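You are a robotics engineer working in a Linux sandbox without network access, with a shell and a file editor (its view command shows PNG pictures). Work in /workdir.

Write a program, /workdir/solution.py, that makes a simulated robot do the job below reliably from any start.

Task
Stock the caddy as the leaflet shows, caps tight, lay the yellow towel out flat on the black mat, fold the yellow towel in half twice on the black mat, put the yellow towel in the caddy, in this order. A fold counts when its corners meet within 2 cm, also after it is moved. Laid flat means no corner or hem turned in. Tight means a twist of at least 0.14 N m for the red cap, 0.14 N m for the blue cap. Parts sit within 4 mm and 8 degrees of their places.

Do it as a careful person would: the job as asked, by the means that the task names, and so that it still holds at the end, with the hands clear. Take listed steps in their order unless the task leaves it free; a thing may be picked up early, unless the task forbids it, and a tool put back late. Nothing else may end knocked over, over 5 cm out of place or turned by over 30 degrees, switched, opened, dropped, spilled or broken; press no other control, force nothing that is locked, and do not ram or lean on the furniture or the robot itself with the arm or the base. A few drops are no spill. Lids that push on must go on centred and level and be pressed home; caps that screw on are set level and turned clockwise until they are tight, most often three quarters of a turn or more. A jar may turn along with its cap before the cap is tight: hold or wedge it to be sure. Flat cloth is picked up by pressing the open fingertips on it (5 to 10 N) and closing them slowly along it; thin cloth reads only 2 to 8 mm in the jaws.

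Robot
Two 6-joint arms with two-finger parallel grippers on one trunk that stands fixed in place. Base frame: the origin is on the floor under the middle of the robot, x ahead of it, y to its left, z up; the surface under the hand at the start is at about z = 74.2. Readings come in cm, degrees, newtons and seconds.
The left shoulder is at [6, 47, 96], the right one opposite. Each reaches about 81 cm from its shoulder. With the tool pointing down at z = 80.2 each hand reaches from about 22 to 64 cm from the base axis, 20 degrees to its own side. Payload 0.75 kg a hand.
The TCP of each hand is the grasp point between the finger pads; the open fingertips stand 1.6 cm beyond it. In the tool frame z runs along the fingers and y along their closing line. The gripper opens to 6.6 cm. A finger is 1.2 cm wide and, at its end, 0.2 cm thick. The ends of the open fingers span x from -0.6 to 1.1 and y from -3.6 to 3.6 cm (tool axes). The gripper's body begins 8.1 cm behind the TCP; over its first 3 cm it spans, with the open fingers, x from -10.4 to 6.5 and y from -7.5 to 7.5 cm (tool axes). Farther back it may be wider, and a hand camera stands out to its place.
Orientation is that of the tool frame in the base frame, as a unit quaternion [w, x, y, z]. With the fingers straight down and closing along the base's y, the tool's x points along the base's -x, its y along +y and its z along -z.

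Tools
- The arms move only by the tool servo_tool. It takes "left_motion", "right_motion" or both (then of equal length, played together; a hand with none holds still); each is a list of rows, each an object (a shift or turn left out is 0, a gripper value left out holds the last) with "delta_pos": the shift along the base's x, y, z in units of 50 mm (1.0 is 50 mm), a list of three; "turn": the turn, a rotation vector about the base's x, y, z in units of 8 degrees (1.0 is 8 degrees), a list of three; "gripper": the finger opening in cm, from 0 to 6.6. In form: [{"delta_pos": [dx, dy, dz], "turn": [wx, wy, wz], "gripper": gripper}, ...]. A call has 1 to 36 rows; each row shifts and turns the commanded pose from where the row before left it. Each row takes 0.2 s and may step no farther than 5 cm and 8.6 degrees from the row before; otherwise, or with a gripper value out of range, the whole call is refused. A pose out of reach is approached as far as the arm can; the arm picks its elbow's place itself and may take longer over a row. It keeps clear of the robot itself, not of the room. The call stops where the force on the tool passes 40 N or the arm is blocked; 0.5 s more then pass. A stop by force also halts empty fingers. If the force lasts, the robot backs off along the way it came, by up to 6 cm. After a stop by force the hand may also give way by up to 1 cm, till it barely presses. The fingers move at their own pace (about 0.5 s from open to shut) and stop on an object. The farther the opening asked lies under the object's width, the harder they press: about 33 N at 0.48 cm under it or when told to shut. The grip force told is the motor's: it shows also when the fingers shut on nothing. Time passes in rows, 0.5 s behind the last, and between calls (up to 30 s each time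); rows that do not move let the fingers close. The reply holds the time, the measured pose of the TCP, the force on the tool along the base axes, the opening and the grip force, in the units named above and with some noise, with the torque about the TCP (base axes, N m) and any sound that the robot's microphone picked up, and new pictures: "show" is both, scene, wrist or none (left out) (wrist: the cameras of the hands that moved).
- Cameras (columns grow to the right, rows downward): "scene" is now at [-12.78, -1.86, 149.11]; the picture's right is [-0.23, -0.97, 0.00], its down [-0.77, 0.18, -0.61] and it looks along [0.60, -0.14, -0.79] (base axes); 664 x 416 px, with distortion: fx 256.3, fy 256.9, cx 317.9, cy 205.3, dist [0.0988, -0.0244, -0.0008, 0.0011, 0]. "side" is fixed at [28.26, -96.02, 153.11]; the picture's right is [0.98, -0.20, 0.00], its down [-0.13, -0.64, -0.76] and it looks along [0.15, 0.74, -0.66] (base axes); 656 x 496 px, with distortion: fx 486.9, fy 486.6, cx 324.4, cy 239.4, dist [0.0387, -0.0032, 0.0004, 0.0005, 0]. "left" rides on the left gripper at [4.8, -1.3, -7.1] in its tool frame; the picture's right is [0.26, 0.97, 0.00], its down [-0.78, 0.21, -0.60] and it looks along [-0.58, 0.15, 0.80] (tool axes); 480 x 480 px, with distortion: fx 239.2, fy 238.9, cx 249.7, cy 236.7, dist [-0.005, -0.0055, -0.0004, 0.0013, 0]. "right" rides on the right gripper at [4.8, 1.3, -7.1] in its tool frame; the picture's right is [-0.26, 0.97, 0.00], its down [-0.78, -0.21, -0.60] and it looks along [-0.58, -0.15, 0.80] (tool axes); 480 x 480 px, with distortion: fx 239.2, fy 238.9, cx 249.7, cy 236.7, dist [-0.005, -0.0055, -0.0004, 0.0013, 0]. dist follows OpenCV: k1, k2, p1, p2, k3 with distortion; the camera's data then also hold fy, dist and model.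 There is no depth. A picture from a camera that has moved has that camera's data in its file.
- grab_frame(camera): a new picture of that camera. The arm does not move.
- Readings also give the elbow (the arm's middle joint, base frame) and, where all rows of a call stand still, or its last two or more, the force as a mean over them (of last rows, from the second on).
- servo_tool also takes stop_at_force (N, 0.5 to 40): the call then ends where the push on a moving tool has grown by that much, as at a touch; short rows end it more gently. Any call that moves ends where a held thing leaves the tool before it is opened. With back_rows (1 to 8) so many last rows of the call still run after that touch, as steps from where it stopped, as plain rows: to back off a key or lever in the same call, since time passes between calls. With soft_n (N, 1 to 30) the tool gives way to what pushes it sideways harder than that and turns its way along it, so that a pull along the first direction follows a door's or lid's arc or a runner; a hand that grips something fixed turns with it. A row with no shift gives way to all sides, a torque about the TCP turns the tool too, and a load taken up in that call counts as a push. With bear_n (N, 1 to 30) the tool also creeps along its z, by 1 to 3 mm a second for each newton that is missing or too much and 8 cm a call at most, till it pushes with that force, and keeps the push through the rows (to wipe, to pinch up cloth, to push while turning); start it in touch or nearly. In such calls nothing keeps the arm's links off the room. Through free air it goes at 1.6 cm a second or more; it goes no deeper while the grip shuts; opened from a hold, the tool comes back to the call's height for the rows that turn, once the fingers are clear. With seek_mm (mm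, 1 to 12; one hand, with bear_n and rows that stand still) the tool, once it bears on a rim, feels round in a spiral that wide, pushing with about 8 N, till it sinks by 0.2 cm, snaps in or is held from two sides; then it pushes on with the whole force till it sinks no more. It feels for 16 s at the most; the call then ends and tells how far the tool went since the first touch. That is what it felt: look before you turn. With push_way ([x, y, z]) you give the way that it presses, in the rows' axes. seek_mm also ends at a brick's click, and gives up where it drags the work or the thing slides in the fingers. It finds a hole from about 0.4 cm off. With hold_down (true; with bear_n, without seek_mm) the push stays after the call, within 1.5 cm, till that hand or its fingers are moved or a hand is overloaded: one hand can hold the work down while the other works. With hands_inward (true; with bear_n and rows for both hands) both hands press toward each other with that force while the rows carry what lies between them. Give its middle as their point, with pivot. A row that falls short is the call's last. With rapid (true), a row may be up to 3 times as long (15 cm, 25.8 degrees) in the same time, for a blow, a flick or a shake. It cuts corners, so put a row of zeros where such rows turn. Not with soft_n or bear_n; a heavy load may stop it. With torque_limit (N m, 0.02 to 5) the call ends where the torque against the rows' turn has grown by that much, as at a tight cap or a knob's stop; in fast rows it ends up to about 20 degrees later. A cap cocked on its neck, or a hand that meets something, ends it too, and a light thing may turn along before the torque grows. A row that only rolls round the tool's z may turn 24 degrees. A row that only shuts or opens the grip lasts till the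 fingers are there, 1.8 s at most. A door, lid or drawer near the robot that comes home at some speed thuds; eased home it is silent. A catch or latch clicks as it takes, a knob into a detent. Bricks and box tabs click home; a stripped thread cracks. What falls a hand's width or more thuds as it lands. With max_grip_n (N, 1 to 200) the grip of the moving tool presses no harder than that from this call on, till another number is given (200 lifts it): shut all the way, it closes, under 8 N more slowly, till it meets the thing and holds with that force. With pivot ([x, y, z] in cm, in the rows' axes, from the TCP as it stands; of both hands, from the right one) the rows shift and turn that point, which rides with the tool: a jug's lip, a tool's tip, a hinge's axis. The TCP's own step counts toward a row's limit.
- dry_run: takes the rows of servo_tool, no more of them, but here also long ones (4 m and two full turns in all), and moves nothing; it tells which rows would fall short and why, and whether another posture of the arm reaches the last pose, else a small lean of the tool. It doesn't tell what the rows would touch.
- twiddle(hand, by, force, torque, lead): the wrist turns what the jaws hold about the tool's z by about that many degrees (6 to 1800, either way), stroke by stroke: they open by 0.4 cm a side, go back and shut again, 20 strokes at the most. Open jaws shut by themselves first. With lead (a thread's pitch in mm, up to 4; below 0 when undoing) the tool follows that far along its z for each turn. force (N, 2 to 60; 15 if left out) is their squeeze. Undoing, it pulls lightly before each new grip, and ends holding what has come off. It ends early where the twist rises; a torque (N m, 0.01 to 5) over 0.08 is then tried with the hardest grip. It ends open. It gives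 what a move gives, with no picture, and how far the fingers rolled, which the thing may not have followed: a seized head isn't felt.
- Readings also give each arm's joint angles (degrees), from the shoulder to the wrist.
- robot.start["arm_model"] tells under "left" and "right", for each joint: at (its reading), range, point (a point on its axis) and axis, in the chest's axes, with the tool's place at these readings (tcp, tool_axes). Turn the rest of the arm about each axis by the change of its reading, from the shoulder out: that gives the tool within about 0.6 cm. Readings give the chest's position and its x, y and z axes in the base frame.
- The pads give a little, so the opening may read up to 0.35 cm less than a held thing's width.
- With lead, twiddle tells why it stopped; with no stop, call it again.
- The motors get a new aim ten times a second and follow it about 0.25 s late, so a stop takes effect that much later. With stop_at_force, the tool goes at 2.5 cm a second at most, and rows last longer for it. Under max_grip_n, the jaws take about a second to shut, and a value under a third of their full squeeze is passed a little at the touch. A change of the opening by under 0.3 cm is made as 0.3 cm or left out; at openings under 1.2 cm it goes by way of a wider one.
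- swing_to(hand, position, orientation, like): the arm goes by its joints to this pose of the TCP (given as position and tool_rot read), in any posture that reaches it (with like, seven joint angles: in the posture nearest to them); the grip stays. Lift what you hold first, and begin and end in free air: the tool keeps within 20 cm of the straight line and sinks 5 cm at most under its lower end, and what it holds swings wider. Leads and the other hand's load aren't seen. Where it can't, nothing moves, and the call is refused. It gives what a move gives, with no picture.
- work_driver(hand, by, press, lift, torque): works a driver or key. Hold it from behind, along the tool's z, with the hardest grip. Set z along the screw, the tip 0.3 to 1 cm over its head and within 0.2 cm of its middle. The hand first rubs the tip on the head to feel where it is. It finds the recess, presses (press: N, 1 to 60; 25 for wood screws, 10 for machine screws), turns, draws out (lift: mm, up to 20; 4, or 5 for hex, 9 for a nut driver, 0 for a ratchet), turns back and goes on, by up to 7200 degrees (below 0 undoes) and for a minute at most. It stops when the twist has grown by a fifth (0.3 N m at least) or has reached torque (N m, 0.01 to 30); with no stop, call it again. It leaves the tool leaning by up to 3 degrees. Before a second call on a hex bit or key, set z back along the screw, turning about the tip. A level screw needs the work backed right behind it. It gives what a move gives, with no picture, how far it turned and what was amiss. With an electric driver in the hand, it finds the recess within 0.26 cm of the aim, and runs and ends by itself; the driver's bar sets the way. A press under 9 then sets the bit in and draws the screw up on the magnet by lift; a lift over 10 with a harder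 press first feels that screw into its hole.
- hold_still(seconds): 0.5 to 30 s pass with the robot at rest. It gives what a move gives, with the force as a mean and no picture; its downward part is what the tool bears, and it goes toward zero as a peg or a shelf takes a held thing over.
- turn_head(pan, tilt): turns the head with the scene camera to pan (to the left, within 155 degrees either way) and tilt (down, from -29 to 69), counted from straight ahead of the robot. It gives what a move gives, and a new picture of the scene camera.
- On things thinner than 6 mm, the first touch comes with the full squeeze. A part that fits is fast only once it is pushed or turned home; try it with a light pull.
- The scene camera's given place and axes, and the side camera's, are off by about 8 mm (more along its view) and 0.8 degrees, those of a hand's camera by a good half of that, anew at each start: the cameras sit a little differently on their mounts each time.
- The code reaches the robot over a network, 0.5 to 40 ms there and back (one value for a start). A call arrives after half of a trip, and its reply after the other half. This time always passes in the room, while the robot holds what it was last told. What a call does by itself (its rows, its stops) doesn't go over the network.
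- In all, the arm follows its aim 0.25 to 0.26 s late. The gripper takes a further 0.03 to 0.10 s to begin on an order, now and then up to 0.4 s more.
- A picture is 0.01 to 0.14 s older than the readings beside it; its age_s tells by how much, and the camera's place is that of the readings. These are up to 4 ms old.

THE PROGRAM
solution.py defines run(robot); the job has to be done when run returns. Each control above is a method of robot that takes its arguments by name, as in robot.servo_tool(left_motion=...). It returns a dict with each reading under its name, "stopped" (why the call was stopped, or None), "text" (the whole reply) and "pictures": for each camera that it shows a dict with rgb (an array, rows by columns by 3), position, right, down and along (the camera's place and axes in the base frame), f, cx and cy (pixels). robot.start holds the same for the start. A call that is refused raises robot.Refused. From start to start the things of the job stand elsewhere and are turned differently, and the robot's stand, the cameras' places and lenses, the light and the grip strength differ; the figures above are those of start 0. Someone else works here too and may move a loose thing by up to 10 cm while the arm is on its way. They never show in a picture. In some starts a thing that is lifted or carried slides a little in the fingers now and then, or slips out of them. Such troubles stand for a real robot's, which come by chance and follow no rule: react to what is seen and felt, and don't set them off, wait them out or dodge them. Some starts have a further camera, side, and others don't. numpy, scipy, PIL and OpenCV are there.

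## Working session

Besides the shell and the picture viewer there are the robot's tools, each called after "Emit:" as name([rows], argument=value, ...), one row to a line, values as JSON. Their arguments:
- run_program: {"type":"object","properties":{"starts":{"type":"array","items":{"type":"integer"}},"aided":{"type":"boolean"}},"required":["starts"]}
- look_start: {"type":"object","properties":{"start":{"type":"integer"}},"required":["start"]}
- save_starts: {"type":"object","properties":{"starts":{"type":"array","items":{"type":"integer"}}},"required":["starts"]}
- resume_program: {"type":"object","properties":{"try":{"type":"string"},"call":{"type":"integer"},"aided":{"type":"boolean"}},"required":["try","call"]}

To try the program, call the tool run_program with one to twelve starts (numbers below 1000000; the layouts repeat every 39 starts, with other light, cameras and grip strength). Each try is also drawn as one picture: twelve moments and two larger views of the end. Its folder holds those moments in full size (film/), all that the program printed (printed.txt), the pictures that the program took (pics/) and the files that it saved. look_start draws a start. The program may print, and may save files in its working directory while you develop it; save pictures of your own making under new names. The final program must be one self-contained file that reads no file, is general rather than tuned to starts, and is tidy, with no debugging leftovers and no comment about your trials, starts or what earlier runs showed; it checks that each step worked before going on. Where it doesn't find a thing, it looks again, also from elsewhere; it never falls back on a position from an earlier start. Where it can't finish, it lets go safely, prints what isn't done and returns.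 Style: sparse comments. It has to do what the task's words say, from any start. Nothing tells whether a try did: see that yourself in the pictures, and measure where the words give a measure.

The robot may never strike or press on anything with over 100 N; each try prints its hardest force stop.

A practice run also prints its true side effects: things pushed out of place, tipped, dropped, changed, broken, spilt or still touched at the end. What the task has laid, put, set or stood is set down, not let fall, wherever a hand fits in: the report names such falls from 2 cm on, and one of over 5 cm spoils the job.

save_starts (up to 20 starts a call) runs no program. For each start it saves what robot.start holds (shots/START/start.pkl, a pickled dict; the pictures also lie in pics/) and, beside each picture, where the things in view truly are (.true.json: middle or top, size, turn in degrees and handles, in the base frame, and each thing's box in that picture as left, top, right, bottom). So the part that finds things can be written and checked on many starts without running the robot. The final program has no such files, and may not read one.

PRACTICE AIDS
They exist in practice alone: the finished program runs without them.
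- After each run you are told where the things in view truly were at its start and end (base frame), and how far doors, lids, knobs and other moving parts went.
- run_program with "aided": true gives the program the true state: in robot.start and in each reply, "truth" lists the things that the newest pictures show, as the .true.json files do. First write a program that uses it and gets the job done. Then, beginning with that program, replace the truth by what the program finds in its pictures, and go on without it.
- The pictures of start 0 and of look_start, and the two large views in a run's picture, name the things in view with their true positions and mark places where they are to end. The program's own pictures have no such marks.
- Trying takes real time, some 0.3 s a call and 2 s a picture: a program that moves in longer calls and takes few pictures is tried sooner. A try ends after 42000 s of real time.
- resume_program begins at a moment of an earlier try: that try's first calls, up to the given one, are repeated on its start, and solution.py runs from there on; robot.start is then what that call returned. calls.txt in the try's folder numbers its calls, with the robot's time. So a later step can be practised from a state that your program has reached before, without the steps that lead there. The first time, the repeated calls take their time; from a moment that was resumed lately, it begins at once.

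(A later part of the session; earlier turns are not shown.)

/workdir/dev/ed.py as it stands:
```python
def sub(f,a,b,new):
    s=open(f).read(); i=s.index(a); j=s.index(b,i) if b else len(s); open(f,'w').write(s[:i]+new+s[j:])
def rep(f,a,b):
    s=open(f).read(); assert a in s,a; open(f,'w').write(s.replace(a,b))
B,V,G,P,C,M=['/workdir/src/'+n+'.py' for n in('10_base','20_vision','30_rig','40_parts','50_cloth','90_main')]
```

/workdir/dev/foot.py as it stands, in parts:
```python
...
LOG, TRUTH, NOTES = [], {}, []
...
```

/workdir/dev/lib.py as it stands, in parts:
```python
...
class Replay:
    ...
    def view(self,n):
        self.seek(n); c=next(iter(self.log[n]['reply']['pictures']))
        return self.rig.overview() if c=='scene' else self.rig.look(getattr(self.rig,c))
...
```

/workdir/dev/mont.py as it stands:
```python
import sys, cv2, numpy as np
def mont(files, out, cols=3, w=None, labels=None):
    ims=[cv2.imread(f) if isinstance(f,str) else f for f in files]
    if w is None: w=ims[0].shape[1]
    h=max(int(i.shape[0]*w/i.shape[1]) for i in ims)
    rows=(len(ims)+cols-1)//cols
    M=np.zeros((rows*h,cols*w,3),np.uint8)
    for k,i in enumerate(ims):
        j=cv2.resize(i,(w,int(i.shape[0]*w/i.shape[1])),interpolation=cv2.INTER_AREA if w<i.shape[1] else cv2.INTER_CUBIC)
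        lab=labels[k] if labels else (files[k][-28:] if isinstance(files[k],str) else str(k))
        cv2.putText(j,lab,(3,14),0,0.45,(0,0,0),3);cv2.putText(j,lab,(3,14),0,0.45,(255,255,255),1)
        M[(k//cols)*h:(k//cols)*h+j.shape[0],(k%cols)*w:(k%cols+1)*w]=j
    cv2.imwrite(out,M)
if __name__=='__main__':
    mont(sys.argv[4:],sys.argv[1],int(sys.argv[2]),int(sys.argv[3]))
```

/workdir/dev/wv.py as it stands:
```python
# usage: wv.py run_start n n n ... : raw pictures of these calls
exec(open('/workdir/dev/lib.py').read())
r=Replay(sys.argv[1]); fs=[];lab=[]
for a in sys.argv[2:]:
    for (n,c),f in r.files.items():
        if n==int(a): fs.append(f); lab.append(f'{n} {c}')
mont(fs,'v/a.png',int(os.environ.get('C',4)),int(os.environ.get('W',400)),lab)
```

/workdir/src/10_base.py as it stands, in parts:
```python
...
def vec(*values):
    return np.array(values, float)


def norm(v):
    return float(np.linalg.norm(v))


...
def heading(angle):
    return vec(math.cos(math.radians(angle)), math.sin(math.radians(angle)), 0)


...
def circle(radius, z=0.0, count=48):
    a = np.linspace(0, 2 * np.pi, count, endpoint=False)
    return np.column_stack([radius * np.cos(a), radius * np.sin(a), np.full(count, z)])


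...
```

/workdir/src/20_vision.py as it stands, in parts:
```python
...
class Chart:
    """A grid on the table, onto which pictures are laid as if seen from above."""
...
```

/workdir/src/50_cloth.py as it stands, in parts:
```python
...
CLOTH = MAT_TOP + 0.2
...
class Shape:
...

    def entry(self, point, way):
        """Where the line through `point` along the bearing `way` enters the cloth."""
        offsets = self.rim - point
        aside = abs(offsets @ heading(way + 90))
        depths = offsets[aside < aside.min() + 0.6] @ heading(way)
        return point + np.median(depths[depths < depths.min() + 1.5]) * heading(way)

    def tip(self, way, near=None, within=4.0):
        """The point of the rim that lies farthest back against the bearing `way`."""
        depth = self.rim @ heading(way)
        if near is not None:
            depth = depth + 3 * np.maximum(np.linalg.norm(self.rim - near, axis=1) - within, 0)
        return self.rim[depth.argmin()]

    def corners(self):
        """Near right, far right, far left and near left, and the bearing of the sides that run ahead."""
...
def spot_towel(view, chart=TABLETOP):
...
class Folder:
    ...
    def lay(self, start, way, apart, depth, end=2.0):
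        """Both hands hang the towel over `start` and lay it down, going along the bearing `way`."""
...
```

```bash
cd /workdir; grep '@' runs/020_start10/notes.txt | cut -c1-150 | sed -n '2,20p'; C=4 W=440 python3 dev/wv.py 020_start10 17 24 28 35 38 41 42 46 53 57 68 105
```

```text
11 @shut left open 0.92 top 76.1 own [[55.2,5.8,74.7],[26.1,3.1,74.2],[28.2,-27.1,74.4],[56.9,-26.4,74.8]]
12 @shut right open 0.92 top 76.1 own [[55.2,5.8,74.7],[26.1,3.1,74.2],[28.2,-27.1,74.4],[56.9,-26.4,74.8]]
16 @over  open 0.53 top 81.7 own [[43.8,3.4,74.7],[32.3,3.9,79.6],[32.7,-27.5,80.3],[43.4,-28.3,74.9]]
24 @down left open 0.46 top 76.8 own [[43.6,3.5,75.0],[41.0,2.6,74.6],[40.5,-28.8,74.9],[43.2,-28.5,75.3]]
25 @down right open 0.46 top 76.8 own [[43.6,3.5,75.0],[41.0,2.6,74.6],[40.5,-28.8,74.9],[43.2,-28.5,75.3]]
28 @freed left open 0.48 top 76.2 own [[43.7,3.5,74.9],[41.0,2.2,75.2],[41.9,-28.5,76.2],[43.6,-28.6,74.6]]
29 @freed right open 0.48 top 76.2 own [[43.7,3.5,74.9],[41.0,2.2,75.2],[41.9,-28.5,76.2],[43.6,-28.6,74.6]]
35 @anchored left open 0.48 top 76.2 own [[43.7,3.5,74.9],[40.9,2.2,75.1],[41.9,-28.4,76.2],[43.6,-28.6,74.5]]
36 @anchored right open 0.48 top 76.2 own [[43.7,3.5,74.9],[40.9,2.2,75.1],[41.9,-28.4,76.2],[43.6,-28.6,74.5]]
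38 @swept left open 0.49 top 75.9 own [[43.8,3.4,74.6],[45.2,2.1,74.9],[43.8,-28.5,75.5],[43.5,-28.8,74.3]]
39 @swept right open 0.49 top 75.9 own [[43.8,3.4,74.6],[45.2,2.1,74.9],[43.8,-28.5,75.5],[43.5,-28.8,74.3]]
41 @ironed left open 0.49 top 76.0 own [[43.8,3.5,74.5],[44.7,1.8,75.7],[43.7,-28.5,75.5],[43.5,-28.8,74.3]]
42 @ironed right open 0.49 top 76.0 own [[43.8,3.5,74.5],[44.7,1.8,75.7],[43.7,-28.5,75.5],[43.5,-28.8,74.3]]
44 @survey 547.50 open 0.49 top 76.0 own [[43.8,3.5,74.5],[44.7,1.8,75.7],[43.7,-28.5,75.5],[43.5,-28.8,74.3]]
53 @shut right open 0.49 top 76.7 own [[43.8,3.4,74.4],[44.6,0.3,75.4],[43.7,-28.6,75.6],[43.5,-28.8,74.3]]
64 @shut left open 0.47 top 77.2 own [[43.7,3.4,74.3],[44.6,-0.3,74.8],[43.5,-28.6,75.7],[43.4,-28.8,74.4]]
68 @over  open 0.34 top 81.3 own [[29.4,4.6,74.3],[44.9,-6.6,79.3],[42.7,-19.8,75.6],[42.5,-19.9,74.3]]
75 @down right open 0.28 top 78.1 own [[29.1,-1.9,77.2],[42.6,-13.9,74.8],[42.0,-21.0,75.4],[42.5,-19.9,74.3]]
76 @down left open 0.28 top 78.1 own [[29.1,-1.9,77.2],[42.6,-13.9,74.8],[42.0,-21.0,75.4],[42.5,-19.9,74.3]]
```

View /workdir/v/a.png

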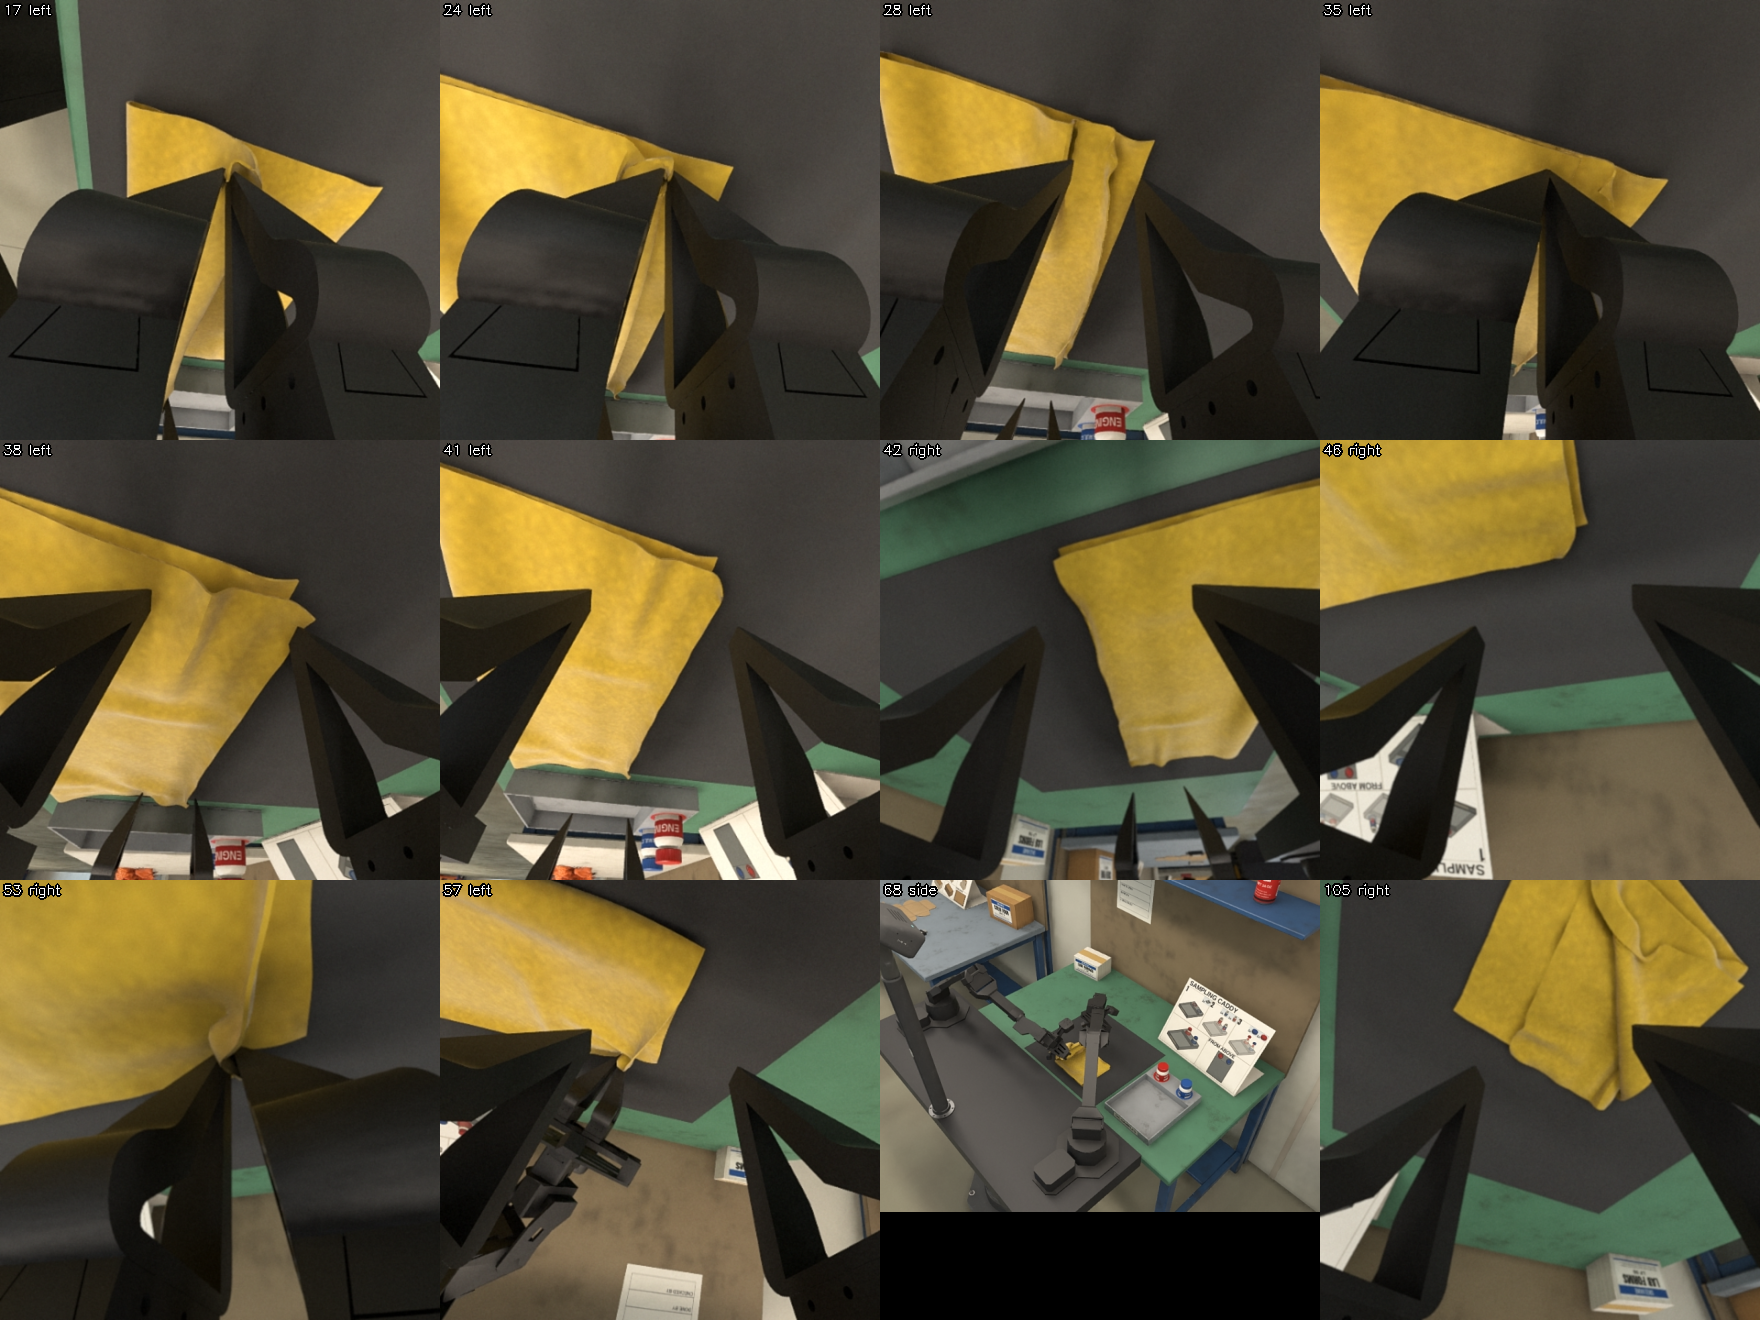

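```bash
cd /workdir
cat dev/e2.py | head -50; cut -c1-170 runs/013_start10/notes.txt | head -24; cat dev/e3.py | head -40;  cut -c1-190 runs/014_start10/notes.txt | head -50; grep '@' runs/017_start10/notes.txt | cut -c1-130 | tail -9
```

```text
def hang_lay(f, ends, way, length):
    rig, ahead = f.rig, heading(way)
    f.lead({arm: [(at_height(f.held[arm][0], CLOTH + 8), None)] for arm in ends}, 2.0)
    snap(rig, None, "half")
    f.lead({arm: [(at_height(f.held[arm][0], CLOTH + length + 3.5), None), (at_height(end - (length + 6) * ahead, CLOTH + length + 3.5), None)] for arm, end in ends.items()}, 2.5)
    snap(rig, None, "hang")
    for arm in ends: snap(rig, arm, "hang")
    f.lead({arm: [(at_height(end - (length + 5) * ahead, CLOTH + length + 1.5), None), (at_height(end - 0.6 * length * ahead, CLOTH + 0.55 * length), None)] for arm, end in ends.items()}, 2.0)
    snap(rig, None, "landing")
    f.lead({arm: [(at_height(end - 3 * ahead, CLOTH + 3), None), (at_height(end, CLOTH + 1.8), None)] for arm, end in ends.items()}, 2.0)
    f.release(*ends, rise=0.8)

def go(rig, mat, f):
    left, right = rig.arms
    corners, ahead = f.survey().corners()
    tips = [Hold(corners[k], ahead + 45 + 90 * k) for k in range(4)]
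    holds = {left: Midway(tips[2:], ahead - 90, 1.3, 3.4), right: Midway(tips[:2], ahead + 90, 1.3, 3.4)}
    f.pinch(holds)
    y, half = (f.held[left][0][1] + f.held[right][0][1]) / 2, span(f.held[left][0], f.held[right][0]) / 2
    hang_lay(f, {arm: vec(f.near + 8, y + arm.side * half, 0) for arm in rig.arms}, 180, 14.5)
    corners, ahead = f.survey().corners()
    note("half", vec(*(span(corners[k - 1], corners[k]) for k in range(4))), ahead)
    hold = Midway([Hold((corners[2] + corners[3]) / 2, ahead - 90, False), Hold((corners[0] + corners[1]) / 2, ahead + 90, False)], ahead, 0, 4.0)
    f.pinch({right: hold})
    hang_lay(f, {right: hold.point - vec(0, 11, 0)}, -90, 14.2)
    corners, ahead = f.survey().corners()
    note("quarter", vec(*(span(corners[k - 1], corners[k]) for k in range(4))), ahead)
    f.stow(corners, ahead)
1 @survey 1071.62 open 0.97 top 75.8 own [[56.9,5.1,74.9],[24.9,4.1,74.3],[27.3,-27.5,74.4],[57.3,-27.0,74.9]]
3 find [-0.40 0.30 0.00] -4.16 96.63
3 find [-0.30 -0.10 0.00] 2.06 107.95
3 midway [58.10 4.30 74.40] [25.45 3.90 74.40] [41.78 4.10 74.40]
4 find [-1.30 0.10 0.00] -2.39 112.72
4 find [0.10 0.20 0.00] 6.79 103.27
4 midway [26.20 -27.15 74.40] [58.10 -27.30 74.40] [42.15 -27.22 74.40]
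7 at [-0.03 -0.07 -0.36] [0.11 -0.08 -0.39] 0.00 0.00
8 pressed 1.30 [-0.05 -0.03 -0.21] [0.04 -0.11 -0.31]
9 shut 3.40 [-0.12 0.06 -0.25] [-0.01 -0.13 -0.33] 2.07 2.04 stopped in row 5 (left hand): the held thing left the tool; the commanded pose is now the measured one
10 shut 10.30 [-0.32 0.28 -0.25] [-0.15 -0.22 -0.34] 0.00 0.00 None
11 @shut left open 0.96 top 75.8 own [[56.5,5.2,74.8],[25.0,4.2,74.3],[27.3,-27.6,74.3],[57.1,-27.0,74.9]]
12 @shut right open 0.96 top 75.8 own [[56.5,5.2,74.8],[25.0,4.2,74.3],[27.3,-27.6,74.3],[57.1,-27.0,74.9]]
13 EXC Traceback (most recent call last):   File "solution.py", line 1359, in run     _run(_Tap(robot))     ~~~~^^^^^^^^^^^^^   File "solution.py", line 1278, in run     
def oc():
    return np.array(TRUTH['yellow towel']['own_corners'])
def go(rig, mat, f):
    left, right = rig.arms; arms = rig.arms
    rig.picture('left')
    Z = {"delta_pos": [0, 0, 0]}
    first = True
    for k, (mode, opens, force, x) in enumerate([('steps', (4.4, 3.4), 6, 41), ('max30', (4.4, 3.4), 6, 36), ('full', (4.4, 3.4), 6, 46), ('plain', (4.4, 3.4), 6, 41), ('tiny', (4.4, 5.4), 9, 36), ('tiny', (4.4, 5.4), 3, 46)]):
        c = oc()
        pts = {left: vec(x, np.interp(x, [c[1][0], c[0][0]], [c[1][1], c[0][1]]) - 1.9, MAT_TOP), right: vec(x, np.interp(x, [c[2][0], c[3][0]], [c[2][1], c[3][1]]) + 1.5, MAT_TOP)}
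        goals = {a: a.standing(pts[a], -90 * a.side)[0] for a in arms}
        if first: rig.travel({a: g.raised(4) for a, g in goals.items()}, 88)
        first = False
        rig.play({a: [{"gripper": o}] for a, o in zip(arms, opens)})
        rig.steer({a: g.raised(2.5) for a, g in goals.items()}, step=2.0)
        rig.descend(goals, 1.4, 0.5)
        t0 = LOG[-1]['reply']['clock']; r0 = _time.time()
        rig.press(arms, force, 4)
        def steps(n, extra): return {a: [Z] * 2 + [{**extra, "gripper": float(w)} for w in [*np.linspace(o, 1.3, n + 1)[1:], 0, 0]] for a, o in zip(arms, opens)}
        if mode == 'steps': r = rig.play(steps(5, {}), bear_n=force, push_way=DOWN, max_grip_n=200)
        if mode == 'tiny': r = rig.play(steps(7, {"delta_pos": [0, 0, -0.002]}), bear_n=force, push_way=DOWN, max_grip_n=200)
        if mode == 'max30': r = rig.play({a: [Z] * 2 + [{"gripper": 0}] * 2 for a in arms}, bear_n=force, push_way=DOWN, max_grip_n=30)
        if mode == 'full': r = rig.play({a: [Z] * 2 + [{"gripper": 0}] * 2 for a in arms}, bear_n=force, push_way=DOWN, max_grip_n=200)
        if mode == 'plain': r = rig.play(steps(5, {}), max_grip_n=200)
        w = [a.width for a in arms]; F = [r[a.name + '_ft_force'][2] for a in arms]; ff = [r[a.name + '_finger_force'] for a in arms]
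        dr = [a.pose.to(g)[0] for a, g in goals.items()]
        rig.picture('left'); c1 = oc()
        try: rig.move({a: [g.raised(2.5)] for a, g in goals.items()}, step=1.5)
        except Failure as e: note('stop', e)
        note(mode, opens, force, 't', r['clock'] - t0, 'real', _time.time() - r0, str(r['stopped'])[:30], 'w', vec(*w), vec(*(a.width for a in arms)), 'F', vec(*F), vec(*ff), 'drift', vec(*dr), 'moved(fl nl nr fr)', (c1 - c)[:, 0])
        snap(rig, left, 'lift'); snap(rig, right, 'lift')
        rig.descend(goals, 1.2, 0.5)
        rig.press(arms, 3, 4)
        rig.play({a: [Z] * 2 + [{"delta_pos": [0, 0, -0.002], "gripper": float(w)} for w in np.linspace(1.3, o + 0.8, 7)] + [Z] for a, o in zip(arms, opens)}, bear_n=3, push_way=DOWN, max_grip_n=200)
        rig.move({a: [g.raised(4)] for a, g in goals.items()}, step=2)
        rig.picture('left'); rig.picture('right')
        note('  ironed', (oc() - c)[:, 0], TRUTH['yellow towel']['lies_open'], TRUTH['yellow towel']['top_z'])
10 steps (4.4, 3.4) 6 t 3.00 real 40.37 stopped in row 4 (right hand): w [3.07 2.48] [3.03 2.41] F [3.10 4.50] [2.10 2.70] drift [0.03 -0.07] moved(fl nl nr fr) [-0.30 0.30 0.00 -0.20]
11 @lift left open 0.96 top 75.8 own [[56.6,5.2,74.8],[25.2,4.3,74.3],[27.3,-27.6,74.3],[57.1,-27.0,74.9]]
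12 @lift right open 0.96 top 75.8 own [[56.6,5.2,74.8],[25.2,4.3,74.3],[27.3,-27.6,74.3],[57.1,-27.0,74.9]]
19   ironed [-0.80 0.70 0.00 -0.10] 0.95 75.80
27 max30 (4.4, 3.4) 6 t 3.40 real 57.57 None w [0.85 0.22] [0.85 0.22] F [10.90 11.10] [30.60 30.80] drift [-0.36 -0.02] moved(fl nl nr fr) [-1.10 1.60 0.00 -1.00]
28 @lift left open 0.88 top 76.5 own [[54.6,5.4,74.8],[27.0,4.4,74.3],[27.3,-27.7,74.3],[55.8,-26.7,74.8]]
29 @lift right open 0.88 top 76.5 own [[54.6,5.4,74.8],[27.0,4.4,74.3],[27.3,-27.7,74.3],[55.7,-26.7,74.8]]
35   ironed [-1.60 0.90 0.00 -1.50] 0.88 76.40
43 full (4.4, 3.4) 6 t 3.60 real 56.89 None w [0.22 0.00] [0.22 0.00] F [11.60 9.30] [24.00 21.20] drift [0.01 -0.08] moved(fl nl nr fr) [-1.40 0.00 0.00 -0.20]
44 @lift left open 0.86 top 76.3 own [[52.9,5.7,74.6],[26.5,4.2,74.3],[27.3,-27.6,74.3],[55.6,-26.4,75.0]]
45 @lift right open 0.86 top 76.3 own [[52.9,5.7,74.6],[26.5,4.2,74.3],[27.3,-27.6,74.3],[55.6,-26.4,75.0]]
51   ironed [-0.50 0.00 0.00 -0.90] 0.85 76.40
59 plain (4.4, 3.4) 6 t 3.80 real 50.14 stopped in row 4 (right hand): w [3.18 2.41] [3.18 2.66] F [2.30 2.70] [0.40 1.80] drift [-0.24 -0.05] moved(fl nl nr fr) [0.00 0.00 0.00 -0.40]
60 @lift left open 0.85 top 76.4 own [[54.0,5.3,74.3],[26.5,4.2,74.3],[27.3,-27.6,74.3],[54.4,-26.9,75.0]]
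61 @lift right open 0.85 top 76.4 own [[54.0,5.3,74.3],[26.5,4.2,74.3],[27.3,-27.6,74.3],[54.4,-26.9,75.0]]
68   ironed [0.20 0.00 0.00 -0.30] 0.86 76.60
76 tiny (4.4, 5.4) 9 t 4.00 real 55.10 stopped in row 7 (right hand): w [2.07 2.33] [2.04 2.59] F [2.50 1.30] [1.80 1.50] drift [-0.40 -0.34] moved(fl nl nr fr) [0.10 0.60 0.10 0.00]
77 @lift left open 0.84 top 76.9 own [[54.3,5.3,74.4],[27.1,4.6,74.3],[27.4,-27.6,74.3],[54.5,-26.9,74.9]]
78 @lift right open 0.84 top 76.9 own [[54.3,5.3,74.4],[27.1,4.6,74.3],[27.4,-27.6,74.3],[54.5,-26.9,74.9]]
85   ironed [-0.10 -0.70 -0.30 0.00] 0.86 76.70
93 tiny (4.4, 5.4) 3 t 9.00 real 110.11 None w [0.22 0.26] [0.22 0.26] F [6.90 7.60] [31.10 4.00] drift [0.01 -0.25] moved(fl nl nr fr) [-0.60 0.00 0.00 -1.80]
94 @lift left open 0.81 top 76.8 own [[53.1,5.4,74.6],[25.8,3.9,74.3],[27.0,-27.3,74.3],[52.3,-26.6,74.8]]
95 @lift right open 0.81 top 76.8 own [[53.1,5.4,74.6],[25.8,3.9,74.3],[27.0,-27.3,74.3],[52.3,-26.6,74.8]]
101   ironed [-0.90 0.00 0.00 -1.30] 0.81 76.80
72 @swept right open 0.27 top 77.9 own [[46.7,1.9,74.3],[47.1,1.6,74.8],[47.2,0.3,74.3],[45.3,-3.2,76.3]]
74 @ironed right open 0.28 top 77.9 own [[46.7,1.8,74.3],[46.8,1.5,75.4],[47.5,0.0,74.7],[45.3,-3.2,76.3]]
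76 @survey 298.62 open 0.28 top 77.9 own [[46.7,1.8,74.3],[46.8,1.5,75.4],[47.5,0.0,74.7],[45.3,-3.2,76.3]]
85 @shut right open 0.26 top 77.4 own [[46.7,1.8,74.3],[46.7,1.6,75.5],[47.6,0.2,74.9],[45.4,-3.1,76.0]]
89 @rim  open 0.24 top 82.8 own [[45.5,-24.4,74.3],[45.5,-24.6,75.6],[46.4,-26.6,75.0],[43.7,-27.8,76.3]]
92 @laid  open 0.26 top 78.1 own [[46.4,-36.0,74.6],[46.2,-36.1,75.9],[47.1,-38.6,75.0],[44.4,-40.1,76.5]]
95 @down right open 0.27 top 77.6 own [[46.4,-36.0,74.6],[46.1,-36.1,75.8],[47.0,-38.5,75.0],[44.4,-40.0,76.5]]
98 @freed right open 0.27 top 77.6 own [[46.4,-36.0,74.6],[46.1,-36.1,75.8],[47.0,-38.5,75.0],[44.4,-40.0,76.5]]
100 @survey 293.12 open 0.27 top 77.6 own [[46.4,-36.0,74.6],[46.1,-36.1,75.8],[47.0,-38.5,75.0],[44.4,-40.0,76.5]]
```

```bash
cd /workdir; sed -n 1,125p src/20_vision.py; cat dev/lib.py
```

```text
# ---------------------------------------------------------------- pictures

def colour_cast(rgb):
    """The camera's tint, taken from the dark grey things in a picture."""
    pixels = cv2.blur(rgb, (3, 3)).reshape(-1, 3)[::5].astype(np.float32)
    tint = np.log(pixels + 4)
    tint -= tint.mean(1, keepdims=True)
    tint = tint[(pixels.mean(1) > 20) & (pixels.mean(1) < 100)]
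    cast = np.zeros(3, np.float32)
    for tolerance in (0.2, 0.1, 0.06):
        cast = np.median(tint[abs(tint - cast).max(1) < tolerance], 0)
    return cast


class View:
    """A picture, the pose of its camera, and maps of how much each pixel is of each colour."""

    def __init__(self, picture, pose, cast):
        self.pose = pose
        self.K = np.array([[picture["f"], 0, picture["cx"]],
                           [0, picture.get("fy", picture["f"]), picture["cy"]], [0, 0, 1.0]])
        self.dist = np.array(picture.get("dist", [0.0] * 5), float)
        rgb = cv2.GaussianBlur(picture["rgb"].astype(np.float32), (0, 0), 0.7)
        self.rgb = rgb = (rgb + 4) / np.exp(cast)
        self.clear = np.ones(rgb.shape[:2], np.float32)
        r, g, b = rgb[..., 0], rgb[..., 1], rgb[..., 2]
        warm, cool, light = np.log(r / g), np.log(b / g), rgb.mean(2)
        self.share = {
            "green": ramp(np.minimum(-0.55 * warm, -cool), 0.04, 0.11),
            "yellow": ramp(-cool, 0.3, 0.55) * ramp(warm, -0.2, -0.05) * ramp(warm, 0.65, 0.45),
            "red": ramp(warm, 0.2, 0.45) * ramp(cool, -0.55, -0.35),
            "blue": ramp(cool, 0.12, 0.28),
        }
        plain = 1 - np.minimum(sum(self.share.values()), 1)
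        self.share["white"] = plain * ramp(light, 105, 140)
        self.share["dark"] = plain - self.share["white"]
        self.field = {"light": light, "white": rgb.min(2), "red": r - (g + b) / 2, "blue": b - (r + g) / 2,
                      "yellow": (r + g) / 2 - b, "not green": (r + b) / 2 - g, "shade": -light}

    def project(self, points, pose=None):
        c = (pose or self.pose).local(np.atleast_2d(points))
        depth = np.maximum(c[..., 2], 1e-3)
        x, y = c[..., 0] / depth, c[..., 1] / depth
        k1, k2, p1, p2, k3 = self.dist
        r2 = np.minimum(x * x + y * y, 3.0)
        scale = 1 + r2 * (k1 + r2 * (k2 + r2 * k3))
        u = x * scale + 2 * p1 * x * y + p2 * (r2 + 2 * x * x)
        v = y * scale + p1 * (r2 + 2 * y * y) + 2 * p2 * x * y
        return np.stack([u * self.K[0, 0] + self.K[0, 2], v * self.K[1, 1] + self.K[1, 2]], -1)

    def rays(self, pixels):
        flat = cv2.undistortPointsIter(np.asarray(pixels, float).reshape(-1, 1, 2), self.K, self.dist,
                                       None, None, (3, 30, 1e-8)).reshape(-1, 2)
        return np.column_stack([flat, np.ones(len(flat))]) @ self.pose.R.T

    def on_plane(self, pixels, z):
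        rays = self.rays(pixels)
        return self.pose.p + rays * ((z - self.pose.p[2]) / rays[:, 2])[:, None]

    def hide(self, points, margin):
        mask = np.zeros(self.clear.shape, np.uint8)
        pixels = np.clip(self.project(points), -4000, 4000).astype(np.int32)
        cv2.fillConvexPoly(mask, cv2.convexHull(pixels), 1)
        self.clear[cv2.dilate(mask, np.ones((2 * margin + 1,) * 2)) > 0] = 0

    def hide_fingers(self, hand, width):
        back = FINGER[[1, 2]] + 2.75 * (FINGER[[0, 3]] - FINGER[[1, 2]])
        for side in (1, -1):
            self.hide(hand.at((np.vstack([FINGER, back]) + vec(0, width / 2, 0)) * vec(1, side, 1)), 4)


class Chart:
    """A grid on the table, onto which pictures are laid as if seen from above."""

    def __init__(self, low, high, cell):
        self.low, self.cell = vec(*low[:2]), cell
        axes = [np.arange(low[i], high[i], cell) for i in (0, 1)]
        self.xy = np.stack(np.meshgrid(*axes, indexing="ij"), -1)

    def lay(self, view, image, z):
        points = np.dstack([self.xy, np.full(self.xy.shape[:2], z)])
        pixels = np.clip(view.project(points), -9, 9999).astype(np.float32)
        return cv2.remap((image * view.clear).astype(np.float32), pixels, None, cv2.INTER_LINEAR)

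    def mean(self, image, outer, inner=-1.0):
        reach = int(outer / self.cell) + 1
        radius = np.hypot(*np.mgrid[-reach:reach + 1, -reach:reach + 1]) * self.cell
        kernel = ((radius <= outer) & (radius > inner)).astype(np.float32)
        return cv2.filter2D(image, -1, kernel / kernel.sum(), borderType=cv2.BORDER_CONSTANT)

    def peak(self, score):
        index = np.unravel_index(score.argmax(), score.shape)
        return self.xy[index], float(score[index])

    def distance(self, point):
        return np.linalg.norm(self.xy - point[:2], axis=2)


WORKTOP = Chart((14, -88), (72, 58), 0.4)


# ---------------------------------------------------------------- fitting outlines to edges

def outline(view, field, points, pose=None):
    """An edge with `field` high on its left, as (view, field, pixels, outward normals)."""
    pixels = view.project(points, pose)
    along = np.gradient(pixels, axis=0)
    along /= np.linalg.norm(along, axis=1, keepdims=True) + 1e-9
    return view, field, pixels, np.column_stack([-along[:, 1], along[:, 0]])


def silhouette(view, field, points, count=60):
    pixels, normals = view.project(points), circle(1, count=count)[:, :2]
    return view, field, pixels[(pixels @ normals.T).argmax(0)], normals


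def edge_hits(view, field, pixels, normals, reach):
    steps = np.arange(-reach, reach + 0.01, 0.5)
    probes = pixels[:, None] + normals[:, None] * steps[None, :, None]
    where = [probes[..., 1], probes[..., 0]]
    fall = -np.gradient(map_coordinates(view.field[field], where, order=1, mode="nearest"), axis=1)
    clear = map_coordinates(view.clear, where, order=0) > 0
    fall[~clear] = 0
    rows, best = np.arange(len(pixels)), np.clip(fall.argmax(1), 1, len(steps) - 2)
    before, top, after = (fall[rows, best + k] for k in (-1, 0, 1))
import sys, glob, pickle, json, os
sys.path.insert(0,'/workdir/dev')
from mont import mont
for _f in sorted(glob.glob('/workdir/src/[1-8]*.py')):
    exec(compile(open(_f).read(),_f,'exec'))
np.set_printoptions(suppress=True,precision=2,linewidth=200)
def rawpose(p): return Pose(np.array(p['position'],float),Rotation.from_matrix(np.column_stack([p['right'],p['down'],p['along']])).as_matrix())
def rawview(p): return View(p,rawpose(p),colour_cast(p['rgb']))
def shot(s): return pickle.load(open(f'/workdir/shots/{s}/start.pkl','rb'))
def truths(s,c='scene'): return {t['name']:t for t in json.load(open(f'/workdir/shots/{s}/pics/000_{c}.true.json'))['things']}
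def show(v): return np.ascontiguousarray(np.clip(v.rgb[...,::-1],0,255).astype(np.uint8))
def dots(im,px,col=(0,255,255),r=1):
    for a in np.asarray(px).reshape(-1,2):
        if abs(a).max()<5000: cv2.circle(im,(int(a[0]*16),int(a[1]*16)),r*12,col,-1,cv2.LINE_AA,4)
    return im
_run_=None
def run(robot): pass
exec(compile(open('/workdir/dev/foot.py').read(),'foot','exec'))
ECHO=True
class Replay:
    Refused=RuntimeError
    def __init__(self,name,quiet=True):
        global ECHO
        self.dir=f'/workdir/runs/{name}'; self.log=pickle.load(open(self.dir+'/log.pkl','rb')); self.n=0
        self.files={}
        for c in('left','right','scene','side'):
            ns=[n for n,e in enumerate(self.log) if c in e['reply']['pictures']]; fs=sorted(glob.glob(f'{self.dir}/pics/*_{c}.png'),key=lambda f:int(os.path.basename(f).split('_')[0]))
            assert len(ns)==len(fs),(c,len(ns),len(fs))
            for n,f in zip(ns,fs): self.files[n,c]=f
        self.start=self.reply(0); TRUTH.clear(); LOG.append({})
        self.rig=Rig(self); ECHO=not quiet
        f=self.dir+'/cal.pkl'
        if os.path.exists(f):
            d=pickle.load(open(f,'rb')); self.mat=Pose(*d['mat']); self.rig.scene_error,self.rig.scene_cast=d['scene']
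            for a in self.rig.arms: a.offsets,m,a.cast=d[a.name]; a.mount=Pose(*m)
        else:
            self.mat=self.rig.calibrate(); d={'mat':tuple(self.mat),'scene':(self.rig.scene_error,self.rig.scene_cast)}
            for a in self.rig.arms: d[a.name]=(a.offsets,tuple(a.mount),a.cast)
            pickle.dump(d,open(f,'wb'))
        ECHO=True
    def reply(self,n):
        r=dict(self.log[n]['reply']); r['pictures']={c:{**p,'rgb':np.ascontiguousarray(cv2.imread(self.files[n,c])[...,::-1])} for c,p in r['pictures'].items()}
        for t in r.get('truth') or []: TRUTH[t['name']]=t
        return r
    def __getattr__(self,name):
        def call(**k):
            self.n+=1; LOG.append({}); return self.reply(self.n)
        return call
    def seek(self,n):
        """state just before call n"""
        k=n-1
        while 'left_position' not in self.log[k]['reply']: k-=1
        self.rig.note(self.log[k]['reply']); self.n=n-1
        for e in self.log[:n]:
            for t in e['reply'].get('truth') or []: TRUTH[t['name']]=t
    def view(self,n):
        self.seek(n); c=next(iter(self.log[n]['reply']['pictures']))
        return self.rig.overview() if c=='scene' else self.rig.look(getattr(self.rig,c))
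    def grabs(self,cam=None): return [n for n,e in enumerate(self.log) if e['call']=='grab_frame' and cam in(None,e['args']['camera'])]
def draw(v,edges,col=(0,255,255),im=None):
    im=show(v) if im is None else im
    for e in edges: dots(im,e[2],col)
    return im
```

```bash
cd /workdir; cat > /tmp/p.py <<'E'
exec(open('/workdir/dev/ed.py').read())
sub(C,'    def entry(self','    def tip(self','''    def entry(self, point, way):
        """Where the line through `point` along the bearing `way` enters the cloth."""
        offsets = self.rim - point
        aside = abs(offsets @ heading(way + 90))
        depths = offsets[aside < aside.min() + 0.6] @ heading(way)
        return point + np.median(depths[depths < depths.min() + 1.5]) * heading(way)

    def squared(self, point, way):
        """Where the two edges cross that meet near `point`; a corner itself may be curled."""
        for side in (1, -1, 1):
            along, across = way + 45 * side, way - 45 * side
            point = point + (self.entry(point + 3 * heading(across), along) - point) @ heading(along) * heading(along)
        return point

''')
E
python3 /tmp/p.py; cat > /tmp/t.py <<'E'
exec(open('/workdir/dev/lib.py').read())
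r=Replay('020_start10'); ims=[]
for n,p,way in ((3,(25.7,4),-45),(4,(27.5,-27.3),45),(17,(43,4),-135),(18,(42.6,-27.5),135),(46,(46,2),-137),(57,(30,4),-47),(69,(43,-19),133),(70,(29.3,-16),43)):
    v=r.view(n); p=vec(*p,CLOTH); ch=Chart(p-9,p+9,.1); s=spot_towel(v,ch); t=s.tip(way,p,3.5); q=s.squared(t,way)
    own=np.array(TRUTH['yellow towel']['own_corners']); print(n,t,q,own[np.linalg.norm(own-p,axis=1)<5].tolist())
    im=np.dstack([ch.lay(v,v.rgb[...,k],CLOTH) for k in (2,1,0)]).clip(0,255).astype(np.uint8); im=cv2.resize(im,None,fx=2,fy=2)
    for pt,c in [(t,(0,0,255)),(q,(255,0,0))]+[(o,(0,255,0)) for o in own]: cv2.circle(im,tuple(((pt[:2]-ch.low)*20)[::-1].astype(int).tolist()),4,c,-1)
    ims.append(np.ascontiguousarray(im[::-1,::-1]))
mont(ims,'v/a.png',4,360)
E
python3 /tmp/t.py
```

```text
3 [25.5  3.7 74.4] [25.3  4.2 74.4] [[24.9, 4.1, 74.3]]
4 [ 27.3 -27.5  74.4] [ 26.5 -27.8  74.4] [[27.3, -27.5, 74.4]]
17 [44.9  2.7 74.4] [44.8  3.  74.4] [[43.8, 3.4, 74.7]]
18 [ 44.2 -28.6  74.4] [ 44.1 -29.   74.4] [[43.4, -28.3, 74.9]]
46 [46.1  1.8 74.4] [46.32  2.99 74.4 ] [[43.8, 3.5, 74.5], [44.7, 1.8, 75.7]]
57 [30.7  3.9 74.4] [30.3   3.89 74.4 ] []
69 [ 43.2 -21.4  74.4] [ 42.79 -20.39  74.4 ] [[42.7, -19.8, 75.6], [42.5, -19.9, 74.3]]
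70 [ 30.  -16.2  74.4] [ 29.7 -17.9  74.4] []
```

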